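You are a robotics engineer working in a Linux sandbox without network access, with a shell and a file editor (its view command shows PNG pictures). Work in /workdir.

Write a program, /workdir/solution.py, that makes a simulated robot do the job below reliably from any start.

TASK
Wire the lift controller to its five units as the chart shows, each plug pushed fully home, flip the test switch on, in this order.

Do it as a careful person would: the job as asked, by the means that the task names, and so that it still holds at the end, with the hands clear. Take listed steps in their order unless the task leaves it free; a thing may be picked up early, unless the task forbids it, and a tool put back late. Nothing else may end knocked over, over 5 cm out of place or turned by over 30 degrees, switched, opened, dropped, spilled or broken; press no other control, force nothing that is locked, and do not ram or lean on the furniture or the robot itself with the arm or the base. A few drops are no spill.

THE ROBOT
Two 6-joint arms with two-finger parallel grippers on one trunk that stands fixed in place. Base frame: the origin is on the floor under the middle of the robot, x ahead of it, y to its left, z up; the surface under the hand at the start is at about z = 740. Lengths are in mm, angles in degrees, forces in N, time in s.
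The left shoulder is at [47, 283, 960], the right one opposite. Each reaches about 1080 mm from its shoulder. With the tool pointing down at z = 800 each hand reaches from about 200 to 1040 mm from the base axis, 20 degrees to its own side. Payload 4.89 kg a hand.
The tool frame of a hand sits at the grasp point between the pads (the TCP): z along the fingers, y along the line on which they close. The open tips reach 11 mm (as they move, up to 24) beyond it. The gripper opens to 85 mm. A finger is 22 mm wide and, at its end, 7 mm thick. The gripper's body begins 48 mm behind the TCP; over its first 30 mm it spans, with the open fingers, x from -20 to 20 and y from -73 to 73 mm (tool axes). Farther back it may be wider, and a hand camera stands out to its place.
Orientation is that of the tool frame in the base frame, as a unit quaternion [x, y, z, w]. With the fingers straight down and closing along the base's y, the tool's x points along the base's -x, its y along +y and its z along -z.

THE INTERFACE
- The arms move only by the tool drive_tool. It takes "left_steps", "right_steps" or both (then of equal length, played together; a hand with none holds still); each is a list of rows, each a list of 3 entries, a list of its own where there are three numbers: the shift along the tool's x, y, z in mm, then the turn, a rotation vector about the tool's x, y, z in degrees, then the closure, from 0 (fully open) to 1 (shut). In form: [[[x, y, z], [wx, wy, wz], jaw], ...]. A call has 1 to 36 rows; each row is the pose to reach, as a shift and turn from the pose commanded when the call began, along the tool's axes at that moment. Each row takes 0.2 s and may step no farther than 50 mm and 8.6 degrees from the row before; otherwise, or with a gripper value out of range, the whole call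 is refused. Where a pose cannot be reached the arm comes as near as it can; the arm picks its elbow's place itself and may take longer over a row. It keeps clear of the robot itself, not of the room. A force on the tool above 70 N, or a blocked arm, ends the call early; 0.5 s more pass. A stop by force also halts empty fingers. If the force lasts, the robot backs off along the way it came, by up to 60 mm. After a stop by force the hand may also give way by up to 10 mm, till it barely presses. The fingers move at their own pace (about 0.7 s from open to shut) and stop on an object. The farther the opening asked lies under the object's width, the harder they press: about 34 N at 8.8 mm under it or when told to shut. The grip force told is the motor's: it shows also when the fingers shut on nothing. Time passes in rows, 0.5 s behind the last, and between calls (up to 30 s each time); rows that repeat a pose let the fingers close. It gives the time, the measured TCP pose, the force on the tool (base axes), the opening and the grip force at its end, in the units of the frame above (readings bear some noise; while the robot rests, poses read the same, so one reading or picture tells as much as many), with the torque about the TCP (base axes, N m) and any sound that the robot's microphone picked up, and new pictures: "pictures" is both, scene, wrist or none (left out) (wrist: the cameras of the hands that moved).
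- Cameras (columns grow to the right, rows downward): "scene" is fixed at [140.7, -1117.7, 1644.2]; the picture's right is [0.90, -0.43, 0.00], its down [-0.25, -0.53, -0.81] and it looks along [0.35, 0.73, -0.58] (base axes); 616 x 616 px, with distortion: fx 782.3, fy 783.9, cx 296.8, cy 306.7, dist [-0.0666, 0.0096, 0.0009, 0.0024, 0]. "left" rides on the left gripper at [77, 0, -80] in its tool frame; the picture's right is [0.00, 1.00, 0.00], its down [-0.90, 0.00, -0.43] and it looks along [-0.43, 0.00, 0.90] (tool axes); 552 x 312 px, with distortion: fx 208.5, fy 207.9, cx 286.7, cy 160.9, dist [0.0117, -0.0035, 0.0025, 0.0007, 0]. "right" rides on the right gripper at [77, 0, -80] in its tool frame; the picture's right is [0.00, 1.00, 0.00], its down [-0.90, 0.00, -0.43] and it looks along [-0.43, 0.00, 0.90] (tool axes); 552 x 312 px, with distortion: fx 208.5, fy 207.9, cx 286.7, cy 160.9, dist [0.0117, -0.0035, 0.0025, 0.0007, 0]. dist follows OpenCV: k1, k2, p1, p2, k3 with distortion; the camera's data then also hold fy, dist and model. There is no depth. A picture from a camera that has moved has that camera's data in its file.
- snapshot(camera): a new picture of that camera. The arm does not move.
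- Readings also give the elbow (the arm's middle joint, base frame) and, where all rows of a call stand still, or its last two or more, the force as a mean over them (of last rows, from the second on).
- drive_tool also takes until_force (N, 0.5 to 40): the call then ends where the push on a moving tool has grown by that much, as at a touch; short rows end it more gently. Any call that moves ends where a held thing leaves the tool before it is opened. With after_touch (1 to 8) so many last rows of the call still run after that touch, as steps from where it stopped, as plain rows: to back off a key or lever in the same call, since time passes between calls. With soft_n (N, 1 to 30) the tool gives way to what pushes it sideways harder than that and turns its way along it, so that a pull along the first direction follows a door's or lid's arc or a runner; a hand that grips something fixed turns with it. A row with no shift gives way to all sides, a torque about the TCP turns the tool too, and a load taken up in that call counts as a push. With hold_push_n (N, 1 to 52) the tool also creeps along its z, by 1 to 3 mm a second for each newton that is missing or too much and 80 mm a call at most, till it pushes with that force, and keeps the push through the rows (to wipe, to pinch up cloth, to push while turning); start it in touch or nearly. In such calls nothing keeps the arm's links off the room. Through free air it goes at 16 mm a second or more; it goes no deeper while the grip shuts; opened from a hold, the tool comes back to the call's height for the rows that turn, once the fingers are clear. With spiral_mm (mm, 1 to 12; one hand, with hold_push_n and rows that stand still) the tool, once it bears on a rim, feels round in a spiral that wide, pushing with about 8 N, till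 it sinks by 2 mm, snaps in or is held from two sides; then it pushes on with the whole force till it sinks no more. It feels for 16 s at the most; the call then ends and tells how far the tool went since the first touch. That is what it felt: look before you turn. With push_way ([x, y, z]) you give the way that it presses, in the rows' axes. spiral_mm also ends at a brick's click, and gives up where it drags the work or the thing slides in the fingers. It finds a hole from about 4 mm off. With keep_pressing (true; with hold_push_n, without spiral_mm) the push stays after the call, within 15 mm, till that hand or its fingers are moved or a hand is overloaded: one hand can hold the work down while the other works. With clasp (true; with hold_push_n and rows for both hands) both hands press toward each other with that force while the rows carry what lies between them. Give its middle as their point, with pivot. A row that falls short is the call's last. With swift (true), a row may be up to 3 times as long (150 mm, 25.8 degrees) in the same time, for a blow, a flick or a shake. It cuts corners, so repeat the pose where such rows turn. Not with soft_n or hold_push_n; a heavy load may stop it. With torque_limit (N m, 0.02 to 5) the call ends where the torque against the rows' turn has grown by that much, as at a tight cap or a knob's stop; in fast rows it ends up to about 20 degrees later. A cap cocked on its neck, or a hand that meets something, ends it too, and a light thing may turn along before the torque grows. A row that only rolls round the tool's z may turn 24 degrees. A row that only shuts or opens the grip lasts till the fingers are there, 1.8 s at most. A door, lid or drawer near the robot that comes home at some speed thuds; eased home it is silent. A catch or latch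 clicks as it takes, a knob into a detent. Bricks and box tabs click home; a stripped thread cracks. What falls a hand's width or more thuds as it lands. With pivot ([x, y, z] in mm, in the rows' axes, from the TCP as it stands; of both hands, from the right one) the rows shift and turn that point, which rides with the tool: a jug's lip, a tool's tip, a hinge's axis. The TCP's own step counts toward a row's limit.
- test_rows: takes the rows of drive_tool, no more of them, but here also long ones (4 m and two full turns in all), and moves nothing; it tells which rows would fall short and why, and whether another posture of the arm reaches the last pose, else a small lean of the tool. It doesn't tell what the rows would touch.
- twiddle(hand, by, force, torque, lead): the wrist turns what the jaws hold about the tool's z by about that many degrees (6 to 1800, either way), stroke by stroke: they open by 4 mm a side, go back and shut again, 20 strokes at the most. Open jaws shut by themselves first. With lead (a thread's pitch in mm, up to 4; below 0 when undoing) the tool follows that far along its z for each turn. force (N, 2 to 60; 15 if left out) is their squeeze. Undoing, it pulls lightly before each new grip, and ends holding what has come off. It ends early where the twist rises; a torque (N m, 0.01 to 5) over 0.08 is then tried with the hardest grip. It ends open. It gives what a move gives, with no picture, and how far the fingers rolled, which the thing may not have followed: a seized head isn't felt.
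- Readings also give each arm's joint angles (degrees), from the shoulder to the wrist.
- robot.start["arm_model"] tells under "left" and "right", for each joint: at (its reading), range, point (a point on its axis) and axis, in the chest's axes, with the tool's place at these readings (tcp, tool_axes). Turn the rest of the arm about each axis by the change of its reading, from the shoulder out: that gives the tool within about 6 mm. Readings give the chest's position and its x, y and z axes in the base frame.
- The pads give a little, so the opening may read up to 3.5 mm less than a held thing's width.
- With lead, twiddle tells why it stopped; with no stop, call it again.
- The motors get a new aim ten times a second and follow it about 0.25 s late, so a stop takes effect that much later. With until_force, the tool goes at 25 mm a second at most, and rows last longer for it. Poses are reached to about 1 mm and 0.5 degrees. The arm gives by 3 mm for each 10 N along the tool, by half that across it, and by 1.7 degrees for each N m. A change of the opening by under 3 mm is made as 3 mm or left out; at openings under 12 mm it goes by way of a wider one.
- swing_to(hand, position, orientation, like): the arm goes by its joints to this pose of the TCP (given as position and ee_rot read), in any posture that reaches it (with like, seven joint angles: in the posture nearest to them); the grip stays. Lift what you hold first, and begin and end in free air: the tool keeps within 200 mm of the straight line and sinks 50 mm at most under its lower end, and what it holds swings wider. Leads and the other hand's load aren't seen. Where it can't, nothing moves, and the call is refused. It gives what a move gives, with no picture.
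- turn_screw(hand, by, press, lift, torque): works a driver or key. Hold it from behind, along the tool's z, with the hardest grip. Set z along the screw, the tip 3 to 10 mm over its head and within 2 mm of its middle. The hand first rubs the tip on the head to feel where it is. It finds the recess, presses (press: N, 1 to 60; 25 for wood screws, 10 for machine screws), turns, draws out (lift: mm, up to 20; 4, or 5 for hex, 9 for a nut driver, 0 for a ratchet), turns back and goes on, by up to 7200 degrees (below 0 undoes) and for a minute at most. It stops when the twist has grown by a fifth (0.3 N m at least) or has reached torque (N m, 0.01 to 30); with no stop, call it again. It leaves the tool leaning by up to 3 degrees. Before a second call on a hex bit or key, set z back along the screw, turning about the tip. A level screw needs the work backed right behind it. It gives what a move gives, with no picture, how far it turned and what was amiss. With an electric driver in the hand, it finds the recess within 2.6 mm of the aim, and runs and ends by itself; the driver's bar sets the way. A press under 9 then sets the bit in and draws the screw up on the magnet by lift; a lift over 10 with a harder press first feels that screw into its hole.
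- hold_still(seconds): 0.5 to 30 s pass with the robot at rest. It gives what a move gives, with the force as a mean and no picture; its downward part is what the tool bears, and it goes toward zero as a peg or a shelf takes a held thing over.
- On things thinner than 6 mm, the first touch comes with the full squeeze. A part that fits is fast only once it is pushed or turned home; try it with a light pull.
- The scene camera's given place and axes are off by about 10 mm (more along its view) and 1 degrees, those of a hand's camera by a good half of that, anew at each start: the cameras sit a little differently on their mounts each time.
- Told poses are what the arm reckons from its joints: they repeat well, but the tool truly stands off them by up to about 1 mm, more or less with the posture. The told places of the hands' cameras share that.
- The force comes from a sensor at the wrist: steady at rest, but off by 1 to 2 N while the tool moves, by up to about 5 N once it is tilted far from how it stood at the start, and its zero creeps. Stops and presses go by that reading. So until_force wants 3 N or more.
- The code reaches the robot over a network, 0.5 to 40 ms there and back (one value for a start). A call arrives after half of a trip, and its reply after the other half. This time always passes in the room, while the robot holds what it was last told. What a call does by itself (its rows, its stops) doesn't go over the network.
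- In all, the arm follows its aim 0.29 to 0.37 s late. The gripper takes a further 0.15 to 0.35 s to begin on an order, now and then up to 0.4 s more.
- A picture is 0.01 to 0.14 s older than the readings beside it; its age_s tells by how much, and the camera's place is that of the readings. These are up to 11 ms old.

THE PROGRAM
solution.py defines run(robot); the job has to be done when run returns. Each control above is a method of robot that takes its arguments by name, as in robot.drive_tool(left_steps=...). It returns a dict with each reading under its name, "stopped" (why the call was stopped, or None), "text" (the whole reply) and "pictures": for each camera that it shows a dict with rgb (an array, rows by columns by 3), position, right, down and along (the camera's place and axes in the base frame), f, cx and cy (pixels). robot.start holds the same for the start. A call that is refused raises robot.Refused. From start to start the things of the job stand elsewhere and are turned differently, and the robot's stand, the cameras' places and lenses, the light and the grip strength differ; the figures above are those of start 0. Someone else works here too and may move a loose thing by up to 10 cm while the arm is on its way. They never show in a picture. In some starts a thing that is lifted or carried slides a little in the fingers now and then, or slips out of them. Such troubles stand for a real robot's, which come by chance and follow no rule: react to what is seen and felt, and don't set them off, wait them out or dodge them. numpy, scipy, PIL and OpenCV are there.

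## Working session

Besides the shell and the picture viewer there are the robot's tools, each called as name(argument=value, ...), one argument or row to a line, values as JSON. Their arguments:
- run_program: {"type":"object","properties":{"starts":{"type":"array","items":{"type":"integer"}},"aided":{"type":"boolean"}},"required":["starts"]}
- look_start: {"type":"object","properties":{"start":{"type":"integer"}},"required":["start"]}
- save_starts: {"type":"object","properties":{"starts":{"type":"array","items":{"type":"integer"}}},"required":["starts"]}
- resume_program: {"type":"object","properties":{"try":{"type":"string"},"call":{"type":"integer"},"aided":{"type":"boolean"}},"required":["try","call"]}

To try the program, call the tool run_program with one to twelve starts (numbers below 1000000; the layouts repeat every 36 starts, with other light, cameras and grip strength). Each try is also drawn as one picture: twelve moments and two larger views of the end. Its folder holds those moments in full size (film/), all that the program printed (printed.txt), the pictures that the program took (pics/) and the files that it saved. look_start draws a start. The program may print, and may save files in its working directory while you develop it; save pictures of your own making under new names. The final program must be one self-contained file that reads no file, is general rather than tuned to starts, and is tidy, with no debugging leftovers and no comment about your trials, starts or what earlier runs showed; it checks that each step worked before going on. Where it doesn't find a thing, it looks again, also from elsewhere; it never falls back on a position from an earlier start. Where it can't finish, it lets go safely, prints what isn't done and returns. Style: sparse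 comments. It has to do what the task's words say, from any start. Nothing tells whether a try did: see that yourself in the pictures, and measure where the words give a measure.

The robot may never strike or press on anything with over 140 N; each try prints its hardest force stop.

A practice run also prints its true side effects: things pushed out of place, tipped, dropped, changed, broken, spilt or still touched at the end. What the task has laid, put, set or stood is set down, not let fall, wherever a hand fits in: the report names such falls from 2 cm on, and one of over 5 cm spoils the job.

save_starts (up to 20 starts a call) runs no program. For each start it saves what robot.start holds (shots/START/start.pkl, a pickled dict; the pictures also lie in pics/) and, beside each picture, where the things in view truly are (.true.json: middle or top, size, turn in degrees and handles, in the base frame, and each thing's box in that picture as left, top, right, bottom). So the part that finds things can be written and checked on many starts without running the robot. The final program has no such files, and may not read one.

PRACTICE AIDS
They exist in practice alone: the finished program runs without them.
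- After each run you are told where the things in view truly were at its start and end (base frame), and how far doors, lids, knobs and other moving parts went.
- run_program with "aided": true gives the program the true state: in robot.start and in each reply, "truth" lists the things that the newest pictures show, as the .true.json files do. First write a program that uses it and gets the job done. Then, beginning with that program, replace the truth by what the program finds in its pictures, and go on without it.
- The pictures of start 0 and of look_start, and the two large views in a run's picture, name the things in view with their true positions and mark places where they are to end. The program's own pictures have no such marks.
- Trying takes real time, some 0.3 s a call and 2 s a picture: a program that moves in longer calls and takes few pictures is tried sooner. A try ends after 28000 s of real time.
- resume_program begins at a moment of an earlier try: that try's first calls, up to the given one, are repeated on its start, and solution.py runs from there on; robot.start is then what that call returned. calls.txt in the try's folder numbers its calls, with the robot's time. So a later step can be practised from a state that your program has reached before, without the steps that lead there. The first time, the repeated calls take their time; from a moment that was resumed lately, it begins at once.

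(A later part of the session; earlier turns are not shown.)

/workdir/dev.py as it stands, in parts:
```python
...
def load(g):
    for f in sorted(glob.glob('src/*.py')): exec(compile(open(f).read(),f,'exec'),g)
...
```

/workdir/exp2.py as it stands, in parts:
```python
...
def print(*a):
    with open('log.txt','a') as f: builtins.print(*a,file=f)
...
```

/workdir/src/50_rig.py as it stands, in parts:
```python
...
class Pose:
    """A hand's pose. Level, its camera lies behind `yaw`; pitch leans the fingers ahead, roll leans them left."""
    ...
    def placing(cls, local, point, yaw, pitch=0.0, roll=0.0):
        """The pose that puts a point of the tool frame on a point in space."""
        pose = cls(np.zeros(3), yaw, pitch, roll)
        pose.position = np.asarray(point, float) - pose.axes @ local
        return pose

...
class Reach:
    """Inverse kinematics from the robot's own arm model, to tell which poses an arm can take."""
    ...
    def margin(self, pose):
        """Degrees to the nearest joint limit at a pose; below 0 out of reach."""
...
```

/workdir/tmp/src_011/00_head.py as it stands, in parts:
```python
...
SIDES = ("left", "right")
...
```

View /workdir/tmp/a.png

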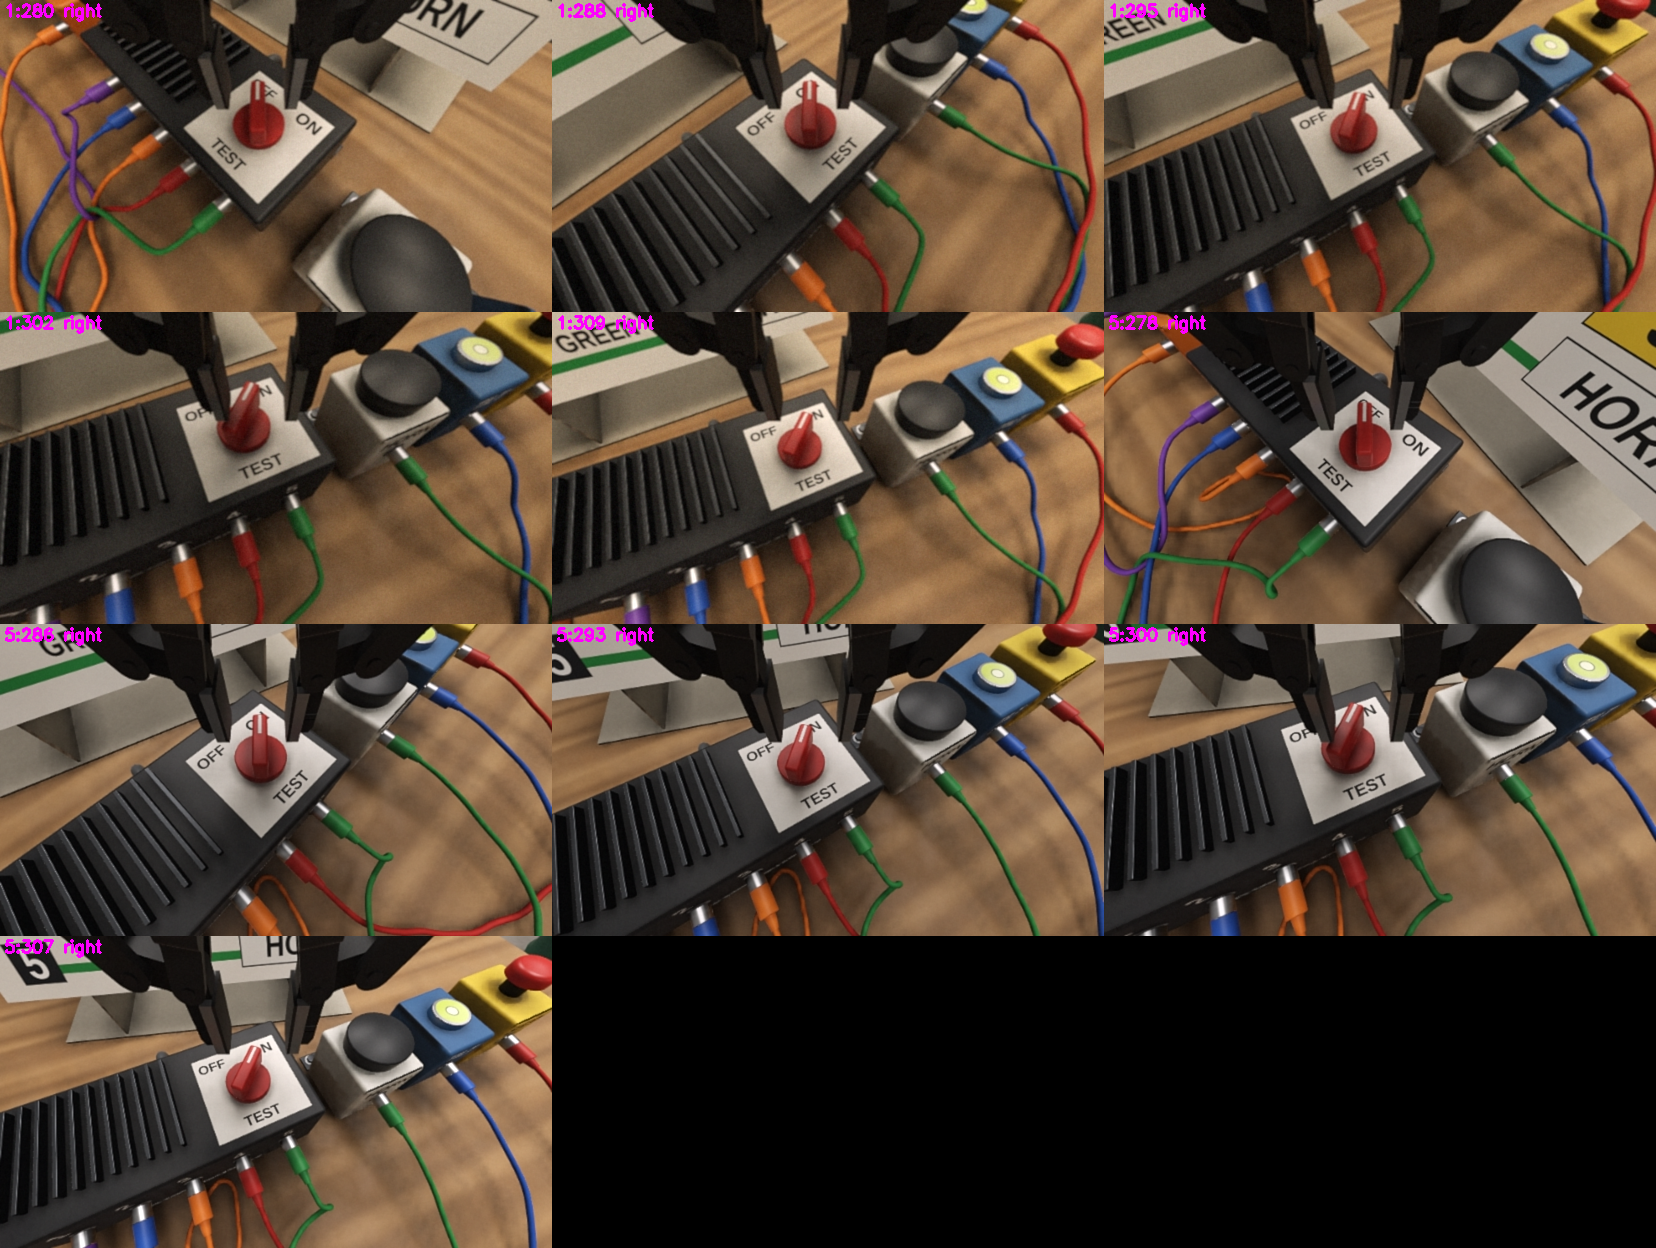

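```bash
cd /workdir && sed -n '/^\[13 /,/^\[3[7-9] /p' runs/013_start6/log.txt | grep -E "survey|^      |option|doing" | cut -c1-150; ls shots | wc -l; cat > t20.py <<'EOF'
from dev import *
load(globals())
import os
seen=set()
for d in sorted(glob.glob('shots/*'),key=lambda d:int(d.split('/')[1])):
    S=pickle.load(open(d+'/start.pkl','rb')); T=[t for f in glob.glob(d+'/**/*.true.json',recursive=True) for t in (lambda j:j['things'] if isinstance(j,dict) else j)(json.load(open(f)))]
    sw=[t for t in T if t['name']=='test switch']
    if not sw: print(d,'none'); continue
    p=np.array(sw[0]['pivot']); key=tuple(p[:2].round(-1))
    if key in seen: continue
    seen.add(key); out=''
    for s in SIDES:
        R=Reach(S,s)
        out+=f' {s}:'+' '.join('%d:%.0f'%(pitch,min(R.margin(Pose.placing([0,0,16],[p[0],p[1],842+h],y,pitch)) for y in (45,0,-48) for h in (0,60))) for pitch in (0,12,24,35))
    print(d,p,out)
EOF
python3 t20.py
```

```text
[13 34s] survey 
      red [565.41 100.27 747.5 ] 89 s=1.57 
      red [ 651.27 -467.44  747.5 ] -82 s=1.54 
      purple [ 716.3  -233.94  747.5 ] -94 s=1.56 
      purple [707.73 343.65 747.5 ] 85 s=1.54 
      blue [ 510.73 -250.21  747.5 ] -131 s=1.52 
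      blue [602.49 298.29 747.5 ] 91 s=1.33 
      green [ 776.99 -396.25  747.5 ] -75 s=1.40 
      green [633.73 159.63 747.5 ] 93 s=1.36 
      orange [ 661.3  -195.64  747.5 ] -98 s=1.40 
      orange [786.57 359.5  747.5 ] 82 s=1.09
[13 34s]   option port 4 red 3.18 left firm=True 0.05 [88.68  3.    0.  ] 28.0
[13 34s]   option STOP red 3.42 right firm=True -0.69 [-81.85   3.     0.  ] 28.0
[13 34s]   option JOYSTICK purple 3.5 left firm=True -0.22 [85.5 13.   0. ] 28.0
[13 34s]   option port 1 purple 3.06 right firm=True 0.28 [-94.11   3.     0.  ] 22
[13 34s]   option port 2 blue 2.74 left firm=True -0.19 [91.47  3.    0.  ] 28.0
[13 34s]   option TILT blue 4.5 right firm=True -0.43 [-130.55    3.      0.  ] 28.0
[13 34s]   option port 5 green 6.67 right firm=True 0.33 [92.53  3.    0.  ] 22
[13 34s]   option HORN green 3.45 right firm=False 2.21 [-75.46   3.    18.  ] 22
[13 34s]   option BEACON orange 4.4 left firm=False 2.55 [ 81.61   3.   -18.  ] 22
[13 34s]   option port 3 orange 2.21 right firm=True -0.15 [-97.77   3.     0.  ] 28.0
[13 34s] === doing port 3 orange right plug
[36 81s] survey 
      red [565.48 100.28 747.5 ] 89 s=1.54 
      red [ 651.23 -467.67  747.5 ] -82 s=1.53 
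      purple [707.9  344.01 747.5 ] 85 s=1.52 
      purple [ 716.16 -234.03  747.5 ] -95 s=1.50 
      blue [ 510.94 -250.48  747.5 ] -130 s=1.50 
      blue [602.47 298.61 747.5 ] 92 s=1.34 
      green [634.71 160.05 747.5 ] 93 s=1.40 
      green [ 778.06 -396.37  747.5 ] -76 s=1.38 
      orange [787.55 360.13 747.5 ] 86 s=1.27
[36 81s]   option port 4 red 3.18 left firm=True 0.05 [88.65  3.    0.  ] 28.0
[36 81s]   option STOP red 3.42 right firm=True -0.69 [-81.84   3.     0.  ] 28.0
[36 81s]   option JOYSTICK purple 3.5 left firm=True -0.22 [85.22 13.    0.  ] 28.0
[36 81s]   option port 1 purple 3.0 right firm=True 0.22 [-94.7   3.    0. ] 22
[36 81s]   option port 2 blue 2.75 left firm=True -0.19 [91.85  3.    0.  ] 28.0
[36 81s]   option TILT blue 4.5 right firm=True -0.43 [-130.06    3.      0.  ] 28.0
[36 81s]   option port 5 green 6.85 right firm=True 0.51 [92.67  3.    0.  ] 22
[36 81s]   option HORN green 3.53 right firm=False 2.29 [-75.95   3.    18.  ] 22
[36 81s]   option BEACON orange 3.07 None
[36 81s] === doing port 2 blue left plug
36
shots/0 [ 815. -125.  822.]  left:0:-1 12:-1 24:-1 35:-1 right:0:52 12:58 24:58 35:47
shots/2 [865. -25. 822.]  left:0:-1 12:-1 24:19 35:26 right:0:11 12:24 24:32 35:37
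shots/3 [ 865. -125.  822.]  left:0:-1 12:-1 24:-1 35:-1 right:0:36 12:44 24:51 35:48
shots/4 [815. -75. 822.]  left:0:-1 12:17 24:24 35:29 right:0:46 12:52 24:56 35:47
shots/11 [915.  25. 822.]  left:0:-1 12:-1 24:-1 35:18 right:0:-1 12:-1 24:-1 35:-1
shots/12 [ 815. -175.  822.]  left:0:-1 12:-1 24:-1 35:-1 right:0:57 12:64 24:59 35:48
shots/13 [815. -25. 822.]  left:0:27 12:34 24:39 35:43 right:0:38 12:44 24:48 35:46
shots/21 [865. -75. 822.]  left:0:-1 12:-1 24:-1 35:-1 right:0:27 12:36 24:43 35:47
shots/28 [865.  25. 822.]  left:0:11 12:26 24:34 35:40 right:0:-1 12:-1 24:13 35:21
shots/29 [815.  25. 822.]  left:0:38 12:45 24:50 35:47 right:0:26 12:33 24:37 35:40
```

```bash
cd /workdir && wc -l src/*.py && cat src/00_head.py src/50_rig.py
```

```text
   48 src/00_head.py
   54 src/10_view.py
  133 src/20_sockets.py
  160 src/30_station.py
  274 src/40_leads.py
   22 src/45_knob.py
  161 src/50_rig.py
  229 src/60_plan.py
  510 src/70_job.py
 1591 total
"""Wire the lift controller to its five units as the chart shows, then turn the test switch on."""
import itertools

import cv2
import numpy as np
from scipy import ndimage
from scipy.optimize import least_squares, linear_sum_assignment
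from scipy.sparse import coo_matrix
from scipy.sparse.csgraph import dijkstra
from scipy.spatial.transform import Rotation

SIDES = ("left", "right")
UP = np.array([0.0, 0.0, 1.0])
TABLE_Z = 740.0
SOCKET_Z = TABLE_Z + 45.0


class Failed(Exception):
    """The job cannot be taken further."""


def heading(yaw):
    return np.array([np.cos(np.radians(yaw)), np.sin(np.radians(yaw)), 0.0])


def bearing(v):
    return float(np.degrees(np.arctan2(v[1], v[0])))


def wrap(angle):
    return (angle + 180.0) % 360.0 - 180.0


def unit(v):
    return v / max(np.linalg.norm(v), 1e-9)


def peaks(score, floor, size):
    """Rows and columns of the local maxima above a floor, best first."""
    top = (score >= cv2.dilate(score, np.ones((size, size), np.uint8))) & (score > floor)
    cells = np.argwhere(top)
    kept = []
    for cell in cells[np.argsort(-score[top])][:400]:
        if not kept or np.abs(np.array(kept) - cell).max(1).min() > size // 2:
            kept.append(cell)
    return kept


# ---------------------------------------------------------------- arms

FULL_GAP = 85.2
FINGERS_DOWN = Rotation.from_quat([0, 1, 0, 0])


class Pose:
    """A hand's pose. Level, its camera lies behind `yaw`; pitch leans the fingers ahead, roll leans them left."""

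    def __init__(self, position, yaw=0.0, pitch=0.0, roll=0.0):
        self.position = np.array(position, float)
        self.yaw, self.pitch, self.roll = float(yaw), float(pitch), float(roll)
        self.axes = (Rotation.from_euler("ZXY", [yaw, roll, -pitch], degrees=True) * FINGERS_DOWN).as_matrix()

    @classmethod
    def placing(cls, local, point, yaw, pitch=0.0, roll=0.0):
        """The pose that puts a point of the tool frame on a point in space."""
        pose = cls(np.zeros(3), yaw, pitch, roll)
        pose.position = np.asarray(point, float) - pose.axes @ local
        return pose

    def angles(self):
        return np.array([self.yaw, self.pitch, self.roll])

    def shifted(self, by):
        return Pose(self.position + by, *self.angles())

    def toward(self, other, share):
        return Pose(self.position + share * (other.position - self.position),
                    *(self.angles() + share * (other.angles() - self.angles())))

    def world(self, local):
        return self.position + np.asarray(local) @ self.axes.T

    def local(self, point):
        return (np.asarray(point) - self.position) @ self.axes


def steps_through(poses, stride=48.0, turn=7.5):
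    """Evenly spaced poses from the first (left out) through the others."""
    out = []
    for a, b in zip(poses, poses[1:]):
        count = max(np.linalg.norm(b.position - a.position) / stride, np.linalg.norm(b.angles() - a.angles()) / turn)
        count = max(int(np.ceil(count)), 1)
        out += [a.toward(b, k / count) for k in range(1, count + 1)]
    return out


class Reach:
    """Inverse kinematics from the robot's own arm model, to tell which poses an arm can take."""

    def __init__(self, start, side):
        model = start["arm_model"][side]
        used = [k for k, axis in enumerate(model["axis"]) if np.linalg.norm(axis) > 0.5]
        chest = np.array(start["chest axes"], float)
        self.joint_axes = np.array([unit(np.array(model["axis"][k], float)) for k in used]) @ chest
        self.joint_points = np.array(model["point"], float)[used] @ chest + start["chest position"]
        self.limits = np.array(model["range"], float)[used] - np.array(model["at"], float)[used, None]
        self.tcp = np.array(start[side + "_position"], float)
        self.tool = Rotation.from_quat(start[side + "_ee_rot"]).as_matrix()
        self.yaw = bearing(-self.tool[:, 0])

    def forward(self, joints):
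        turn, shift, axes, points = np.eye(3), np.zeros(3), [], []
        for axis, point, angle in zip(self.joint_axes, self.joint_points, joints):
            axes.append(turn @ axis)
            points.append(turn @ point + shift)
            step = cv2.Rodrigues(axis * angle)[0]
            turn, shift = turn @ step, shift + turn @ (point - step @ point)
        return turn @ self.tcp + shift, turn @ self.tool, np.array(axes), np.array(points)

    def margin(self, pose):
        """Degrees to the nearest joint limit at a pose; below 0 out of reach."""
        joints = np.zeros(len(self.joint_axes))
        joints[-1] = np.radians(pose.yaw - self.yaw) * self.joint_axes[-1, 2]
        for _ in range(25):
            tcp, tool, axes, points = self.forward(joints)
            miss = np.concatenate([(pose.position - tcp) / 400, cv2.Rodrigues(pose.axes @ tool.T)[0].ravel()])
            if np.abs(miss).max() < 1e-3:
                joints = np.degrees(joints)
                return float(min((joints - self.limits[:, 0]).min(), (self.limits[:, 1] - joints).min()))
            slope = np.hstack([np.cross(axes, tcp - points) / 400, axes]).T
            step = np.linalg.solve(slope.T @ slope + 1e-3 * np.eye(len(joints)), slope.T @ miss)
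            joints += step / max(1.0, np.abs(step).max() / 0.4)
        return -1.0


class Rig:
    """Both arms: moves to poses in the base frame, readings and pictures."""

    def __init__(self, robot):
        self.robot = robot
        self.reading = robot.start
        self.reach = {s: Reach(robot.start, s) for s in SIDES}
        self.mounts = {s: np.zeros(6) for s in SIDES}
        self.asked_gap = {s: float(robot.start[s + "_finger_gap"]) for s in SIDES}
        self.sounds = []

    def pose(self, side):
        turn = Rotation.from_quat(self.reading[side + "_ee_rot"]) * FINGERS_DOWN.inv()
        yaw, roll, pitch = turn.as_euler("ZXY", degrees=True)
        joints = self.reading[side + "_joint angles"]
        wound = (joints[-1] - joints[0]) * np.sign(self.reach[side].joint_axes[-1, 2])
        return Pose(self.reading[side + "_position"], wound + wrap(yaw - wound), -pitch, roll)

    def gap(self, side):
        return float(self.reading[side + "_finger_gap"])

    def force(self, side):
        return np.array(self.reading[side + "_wrist_force"], float)

    def view(self, side):
        return View(side, self.robot.snapshot(camera=side)["pictures"][side], self.mounts[side])

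    def drive(self, rows, **options):
        """One call; rows are (shift, turn) for each hand. True unless it was stopped."""
        steps = {s + "_steps": [[[float(v) for v in shift], [float(v) for v in turn],
                                 float(np.clip(1 - self.asked_gap[s] / FULL_GAP, 0, 1))] for shift, turn in r]
                 for s, r in rows.items()}
        self.reading = self.robot.drive_tool(**steps, **options)
        self.sounds += [line for line in self.reading["text"].splitlines() if line.startswith("heard")]
        return not self.reading["stopped"]

    def heard(self, sound):
        """How often a sound has been heard so far."""
        return sum(line.count(sound) for line in self.sounds)

    def move(self, paths, stride=48.0, settle=0, **options):
        """Take each hand through its list of poses. True unless the move was stopped."""
        plans = {s: steps_through([self.pose(s)] + list(p), stride) for s, p in paths.items()}
        total = max(len(p) for p in plans.values()) + settle
        plans = {s: p + p[-1:] * (total - len(p)) for s, p in plans.items()}
        done = 0
        while done < total:
            rows, count = {}, min(36, total - done)
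            for side, plan in plans.items():
                here = self.pose(side)
                rows[side] = [(here.local(p.position), Rotation.from_matrix(here.axes.T @ p.axes).as_rotvec(degrees=True))
                              for p in plan[done:done + count]]
                turns = np.array([np.zeros(3)] + [turn for _, turn in rows[side]])
                jumps = np.nonzero(np.linalg.norm(np.diff(turns, axis=0), axis=1)[1:] > 8.5)[0]
                count = min(count, jumps[0] + 1) if len(jumps) else count
            if not self.drive({s: r[:count] for s, r in rows.items()}, **options):
                return False
            done += count
        return True

    def nudge(self, side, shift, rows=1, hold=0, **options):
        """Shift a hand from its commanded pose, which under load is not the measured one."""
        local = np.asarray(shift, float) @ self.pose(side).axes
        return self.drive({side: [(local * min(k, rows) / rows, np.zeros(3)) for k in range(1, rows + hold + 1)]},
                          **options)

    def grip(self, side, gap):
        self.asked_gap[side] = gap
        self.nudge(side, np.zeros(3))
        if gap == 0 and self.reading[side + "_grasp_force"] < 15:
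            self.nudge(side, np.zeros(3), hold=2)
        return self.gap(side)
```

```bash
cd /workdir && cat src/60_plan.py
```

```text
# ---------------------------------------------------------------- planning grasps and moves

FINGER_TIP = 24.0
CORD_LENGTH = 540.0
FIRM_BITE = 2.6
WORK_GAP = 28.0
PITCHES = (3, 8, 13, 18)


def hand_outline(gap):
    """Points on the skin of a hand, in its tool frame; the first twelve ring its fingertips."""
    half = gap / 2
    sections = np.array([(-200, 45, 45), (-98, 38, 42), (-80, 20, 66 + gap / 12), (-70, 20, 66 + gap / 12),
                         (-22, 20, half + 31), (-15, 11, half + 14), (FINGER_TIP - 6, 11, half + 13),
                         (FINGER_TIP, 11, half + 7)])
    ring = np.array([(x, y) for x in (-1, 1) for y in (-1, -0.5, 0, 0.5, 1)] + [(0, -1), (0, 1)])
    levels = [FINGER_TIP, FINGER_TIP - 6, 0, -15, -22, -32, -42, -52, -62, -70, -80, -98, -125, -160, -200]
    points = [(*(ring * [np.interp(z, sections[:, 0], sections[:, k]) for k in (1, 2)]).T, np.full(len(ring), z))
              for z in levels]
    housings = [(x, y, z) for x in (-55, 65, 100) for y in (-21, 21) for z in (-80, -120)]
    return np.vstack([np.array(p).T for p in points] + [housings])


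def on_table(point, yaw, pitch, roll, gap, spare=0.3):
    """The pose with the fingers round a point and their tips just off the table."""
    pose = Pose(point, yaw, pitch, roll)
    sink = pose.world(hand_outline(gap)[:12])[:, 2].min() - TABLE_Z - spare
    return pose.shifted(pose.axes[:, 2] * sink / -pose.axes[2, 2])


def beyond(value, low, high):
    return np.maximum(np.maximum(low - value, value - high), 0)


class Socket:
    def __init__(self, name, colour, point):
        self.name, self.colour, self.point = name, colour, point
        self.filled = False
        self.short_by = None
        self.blocked = self.inspected = False
        self.failures = 0


class Hold:
    """Where a plug sits in a hand: its middle in the tool frame, and the hand's pitch that levels it."""

    def __init__(self, middle, pitch):
        self.middle, self.pitch = np.array([middle[0], 0.0, middle[2]]), float(pitch)
        self.axis = np.array([-np.cos(np.radians(pitch)), 0.0, np.sin(np.radians(pitch))])

    def pose(self, middle, yaw):
        return Pose.placing(self.middle, middle, yaw, self.pitch)

    def bite(self):
        """How far the fingertips reach past the plug's axis."""
        return FINGER_TIP - self.middle[2]


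class Grasp:
    """A way to take a plug or a cord; `firm` if it is good enough to plug in with."""

    def __init__(self, side, pose, gap, cost, firm=False, goal=None):
        self.side, self.pose, self.gap, self.cost, self.firm, self.goal = side, pose, gap, cost, firm, goal


class Planner:
    """Chooses grasps, places and routes that keep clear of the units and of the seated plugs."""

    def __init__(self, rig, station, sockets):
        self.rig, self.station, self.panel, self.sockets = rig, station, station.panel, sockets
        self.chance = np.random.default_rng(0)
        self.home_costs = {}

    def seated_boxes(self):
        return [(self.panel.along(s.point) - 9, self.panel.along(s.point) + 9, TAIL - COLLAR - 8, 0,
                 s.point[2] + PLUG_RADIUS) for s in self.sockets if s.filled]

    def clearance(self, pose, outline):
        return float(self.station.clearance(pose.world(outline), self.seated_boxes()).min())

    def yaw(self, axis):
        return self.panel.yaw + wrap(bearing(axis) - self.panel.yaw)

    def arm_cost(self, side, poses):
        """Infinite out of reach; else it grows as the hand crosses to the other side."""
        if min(self.rig.reach[side].margin(p.shifted(lift * UP)) for p in poses for lift in (0, 60)) < 6:
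            return np.inf
        return float(np.mean([p.position[1] for p in poses])) * (-1 if side == "left" else 1) / 600

    def home_cost(self, side, socket, pitch):
        """Infinite if an arm cannot push a plug home at that pitch, with room for the plug to slide in the fingers."""
        key = (side, socket.name, pitch)
        if key not in self.home_costs:
            pose = Pose.placing([0, 0, FINGER_TIP - 6], socket.point - (COLLAR - 3) * self.panel.way, self.panel.yaw, pitch)
            room = self.station.clearance(pose.world(hand_outline(WORK_GAP))).min()
            self.home_costs[key] = self.arm_cost(side, [pose]) if room > 2.5 else np.inf
        return self.home_costs[key]

    def at_socket(self, socket):
        """The hand and the Hold best suited to a plug that is in a socket."""
        side, pitch = min(itertools.product(SIDES, PITCHES), key=lambda o: self.home_cost(o[0], socket, o[1]) + o[1] / 100)
        return side, Hold([0, 0, FINGER_TIP - 7], pitch)

    def anchor(self, colour):
        """The socket that holds one end of a lead, if any does."""
        return next((s.point for s in self.sockets if s.colour == colour and s.filled), None)

    def clutter(self, layout, plug, others):
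        """How much of a plug's barrel other leads cover, and what lies where the fingertips would land."""
        across = np.cross(UP, plug.axis)
        sight = max(layout.sights, key=lambda s: unit(s.view.position - plug.middle)[2])
        foreign = np.max([s for c, s in sight.shares.items() if c != plug.colour], axis=0)
        top = grid(plug.middle + PLUG_RADIUS * UP, plug.axis, across, np.arange(-13, 11, 2), (-2, 2))
        covered = (sight.view.sample(top, foreign) > 0.3).mean()
        landing = grid(plug.middle, plug.axis, across, np.arange(-14, 11, 4), (-21, -17, -13, 13, 17, 21))
        cords = (layout.room(plug.colour, landing) < 2.0).mean()
        bodies = [o.at(np.arange(-BARREL, TIP, 4)) for o in others if np.linalg.norm(o.middle - plug.middle) > 8]
        gaps = [np.linalg.norm((b[:, None, None] - landing)[..., :2], axis=-1).min() for b in bodies]
        return covered, cords, min(gaps, default=99.0) - PLUG_RADIUS

    def plug_grasp(self, layout, plug, socket, others, sides=SIDES):
        """The best way to take a lying plug, or None."""
        covered, cords, plug_room = self.clutter(layout, plug, others)
        dbg("  clutter", plug.colour, plug.middle, covered, cords, plug_room)  # DEV
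        if covered > 0.1 or plug_room < -2:
            return None
        base = 2.5 * min(cords, 0.3) + (0.6 if plug_room < 3 else 0)
        yaw, options = self.yaw(plug.axis), []
        for pitch, roll, gap in itertools.product(PITCHES, (0, 5, -5, 9, -9, 13, -13, 18, -18), (WORK_GAP, 22)):
            pose = on_table(plug.at(-1.0), yaw, pitch, roll, gap)
            bite = FINGER_TIP - pose.local(plug.at(-1.0))[2]
            cost = base + (7 - bite) / 7 + 0.15 * (gap < WORK_GAP) * (1 if cords == 0 and plug_room > 3 else -1)
            if bite > 0.7:
                options.append((cost, pose, gap, bite))
        best = None
        for cost, pose, gap, bite in sorted(options, key=lambda o: o[0]):
            if best and best.cost < cost - 0.5:
                break
            room = self.clearance(pose, hand_outline(gap))
            for side in sides if room > 2 else ():
                home = self.home_cost(side, socket, pose.pitch) if bite > FIRM_BITE else np.inf
                total = cost + max(7 - room, 0) / 12 + min(home / 2, 1.5)
                if best is None or total - 0.5 < best.cost:
                    total += self.arm_cost(side, [pose]) / 2
                    if total < (best.cost if best else np.inf):
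                        best = Grasp(side, pose, gap, total, np.isfinite(home))
        return best

    def spot_cost(self, layout, colour, middles, axes):
        """How bad places are for a plug to be picked up from."""
        depth, along = self.panel.depth(middles), self.panel.along(middles) - self.station.middle
        cost = beyond(depth, -245, -115) / 20 + beyond(along, -400, 380) / 40
        cost += beyond(axes @ self.panel.way, -0.4, 1) * 2
        body = middles[:, None] + np.array([-25, -8, 8, 25])[:, None] * axes[:, None]
        cost += np.clip(28 - layout.room(colour, body), 0, None).max(1) / 9
        cost += 1 - layout.value(layout.bare | layout.masks[colour], body).mean(1)
        anchor = self.anchor(colour)
        if anchor is not None:
            cost += beyond(np.linalg.norm(middles - anchor, axis=1), 0, CORD_LENGTH - 70) / 15
        return cost + self.doubt(colour) * self.chance.random(len(cost))

    def doubt(self, colour):
        """Failures make the choices vary, so that a bad one is not repeated."""
        return min(0.3 * sum(s.failures for s in self.sockets if s.colour == colour), 2.0)

    def clear_spot(self, layout, colour, side, hold, near, far):
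        """The hand's pose for laying a held plug down, with its lead stretched out from `far`."""
        spots = grid(self.panel.at(0, self.panel.along(near), LYING_Z + 0.5), self.panel.way, self.panel.left,
                     np.arange(-230, -95, 10), np.arange(-300, 301, 10)).reshape(-1, 3)
        axes = np.sign((spots - far) @ self.panel.left)[:, None] * self.panel.left * 0.966 + 0.259 * self.panel.way
        cost = self.spot_cost(layout, colour, spots, axes) + np.linalg.norm(spots - near, axis=1) / 200
        cost += beyond(np.linalg.norm(spots - far, axis=1), 380, 600) / 100 + np.abs(spots[:, 1]) / 1000
        poses = [hold.pose(spots[k], self.yaw(axes[k])) for k in np.argsort(cost)[:80]]
        return next((p for p in poses if np.isfinite(self.arm_cost(side, [p]))), poses[0])

    def cord_grasps(self, layout, colour, path, plugs):
        """Places along a cord where the fingers can close on it alone: (index, pose, cost)."""
        outline, anchor = hand_outline(20), self.anchor(colour)
        for k in range(4, len(path) - 3, 2):
            point, tangent = path[k] * [1, 1, 0] + (TABLE_Z + CORD_RADIUS) * UP, unit(path[k - 3] - path[k + 3])
            patch = grid(point, tangent, np.cross(UP, tangent), (-11, 0, 11), (-14, -7, 0, 7, 14))
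            room = layout.room(colour, patch).min()
            if (room < 3 or layout.value(layout.shares[colour], path[k - 2:k + 3]).min() < 0.25
                    or any(np.linalg.norm(p.at(np.array([-15.0, 20.0])) - point, axis=1).min() < 28 for p in plugs)
                    or anchor is not None and np.linalg.norm(point - anchor) < 150):
                continue
            yaw = self.yaw(tangent if tangent @ self.panel.way > -0.2 else -tangent)
            for roll in (0, 7, -7):
                pose = on_table(point, yaw, 0, roll, 20, spare=0.0)
                if self.clearance(pose, outline) > 3:
                    yield k, pose, abs(roll) / 12 + max(10 - room, 0) / 10 + k / 20 + self.doubt(colour) * self.chance.random()
                    break

    def tow(self, layout, colour, path, plugs, sides=SIDES):
        """A pull on the cord that brings the plug at the start of `path` out into the open, or None."""
        shifts = np.array([r * heading(a) for r in (50, 80, 120, 160, 210) for a in range(0, 360, 15)])
        anchor, options = self.anchor(colour), []
        for k, pose, base in self.cord_grasps(layout, colour, path, plugs):
            goals, length = path[k] + shifts, 5.0 * k
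            pull = goals - path[0]
            span = np.linalg.norm(pull, axis=1)
            axes = -pull / np.maximum(span, 1)[:, None]
            tails = goals + axes * length
            cost = base + self.spot_cost(layout, colour, tails - TAIL * axes, axes) + beyond(span - length, 40, 999) / 5
            cost += np.linalg.norm(shifts, axis=1) / 200 + beyond(self.panel.depth(goals), -270, -95) / 5
            cost += beyond(self.panel.along(goals) - self.station.middle, -470, 450) / 10
            cost += np.clip(15 - layout.room(colour, goals), 0, None) / 20
            rest = np.linalg.norm(goals - (path[-1] if anchor is None else anchor), axis=1) - (CORD_LENGTH - length)
            cost += np.maximum(rest, 0) / 100 if anchor is None else np.maximum(rest + 30, 0) / 5
            best = int(np.argmin(cost))
            turn = np.clip(wrap(bearing(axes[best]) - bearing(path[0] - path[k])), -70, 70)
            goal = on_table(goals[best], self.panel.yaw + np.clip(pose.yaw + turn - self.panel.yaw, -130, 130), 0, 0, 20, 1.5)
            options.append((cost[best], pose, goal))
        for cost, pose, goal in sorted(options, key=lambda o: o[0]):
            side = min(sides, key=lambda s: self.arm_cost(s, [pose, goal]))
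            if np.isfinite(self.arm_cost(side, [pose, goal])) and self.clearance(goal, hand_outline(20)) > 3:
                return Grasp(side, pose, 20, cost, goal=goal)
        return None

    def route(self, start, goal, gap, floor):
        """Poses that lead up, across and down: no lower than `floor`, and as low as the units allow."""
        outline = hand_outline(gap)
        for height in np.arange(floor, TABLE_Z + 320, 15):
            ends = [p.shifted(max(height - p.position[2], 0) * UP) for p in (start, goal)]
            if all(self.clearance(p, outline) > 10 for p in ends[:1] + steps_through(ends, 20, 10)):
                break
        return [p for p, q in zip(ends, (start, goal)) if p.position[2] > q.position[2] + 1] + [goal]
```

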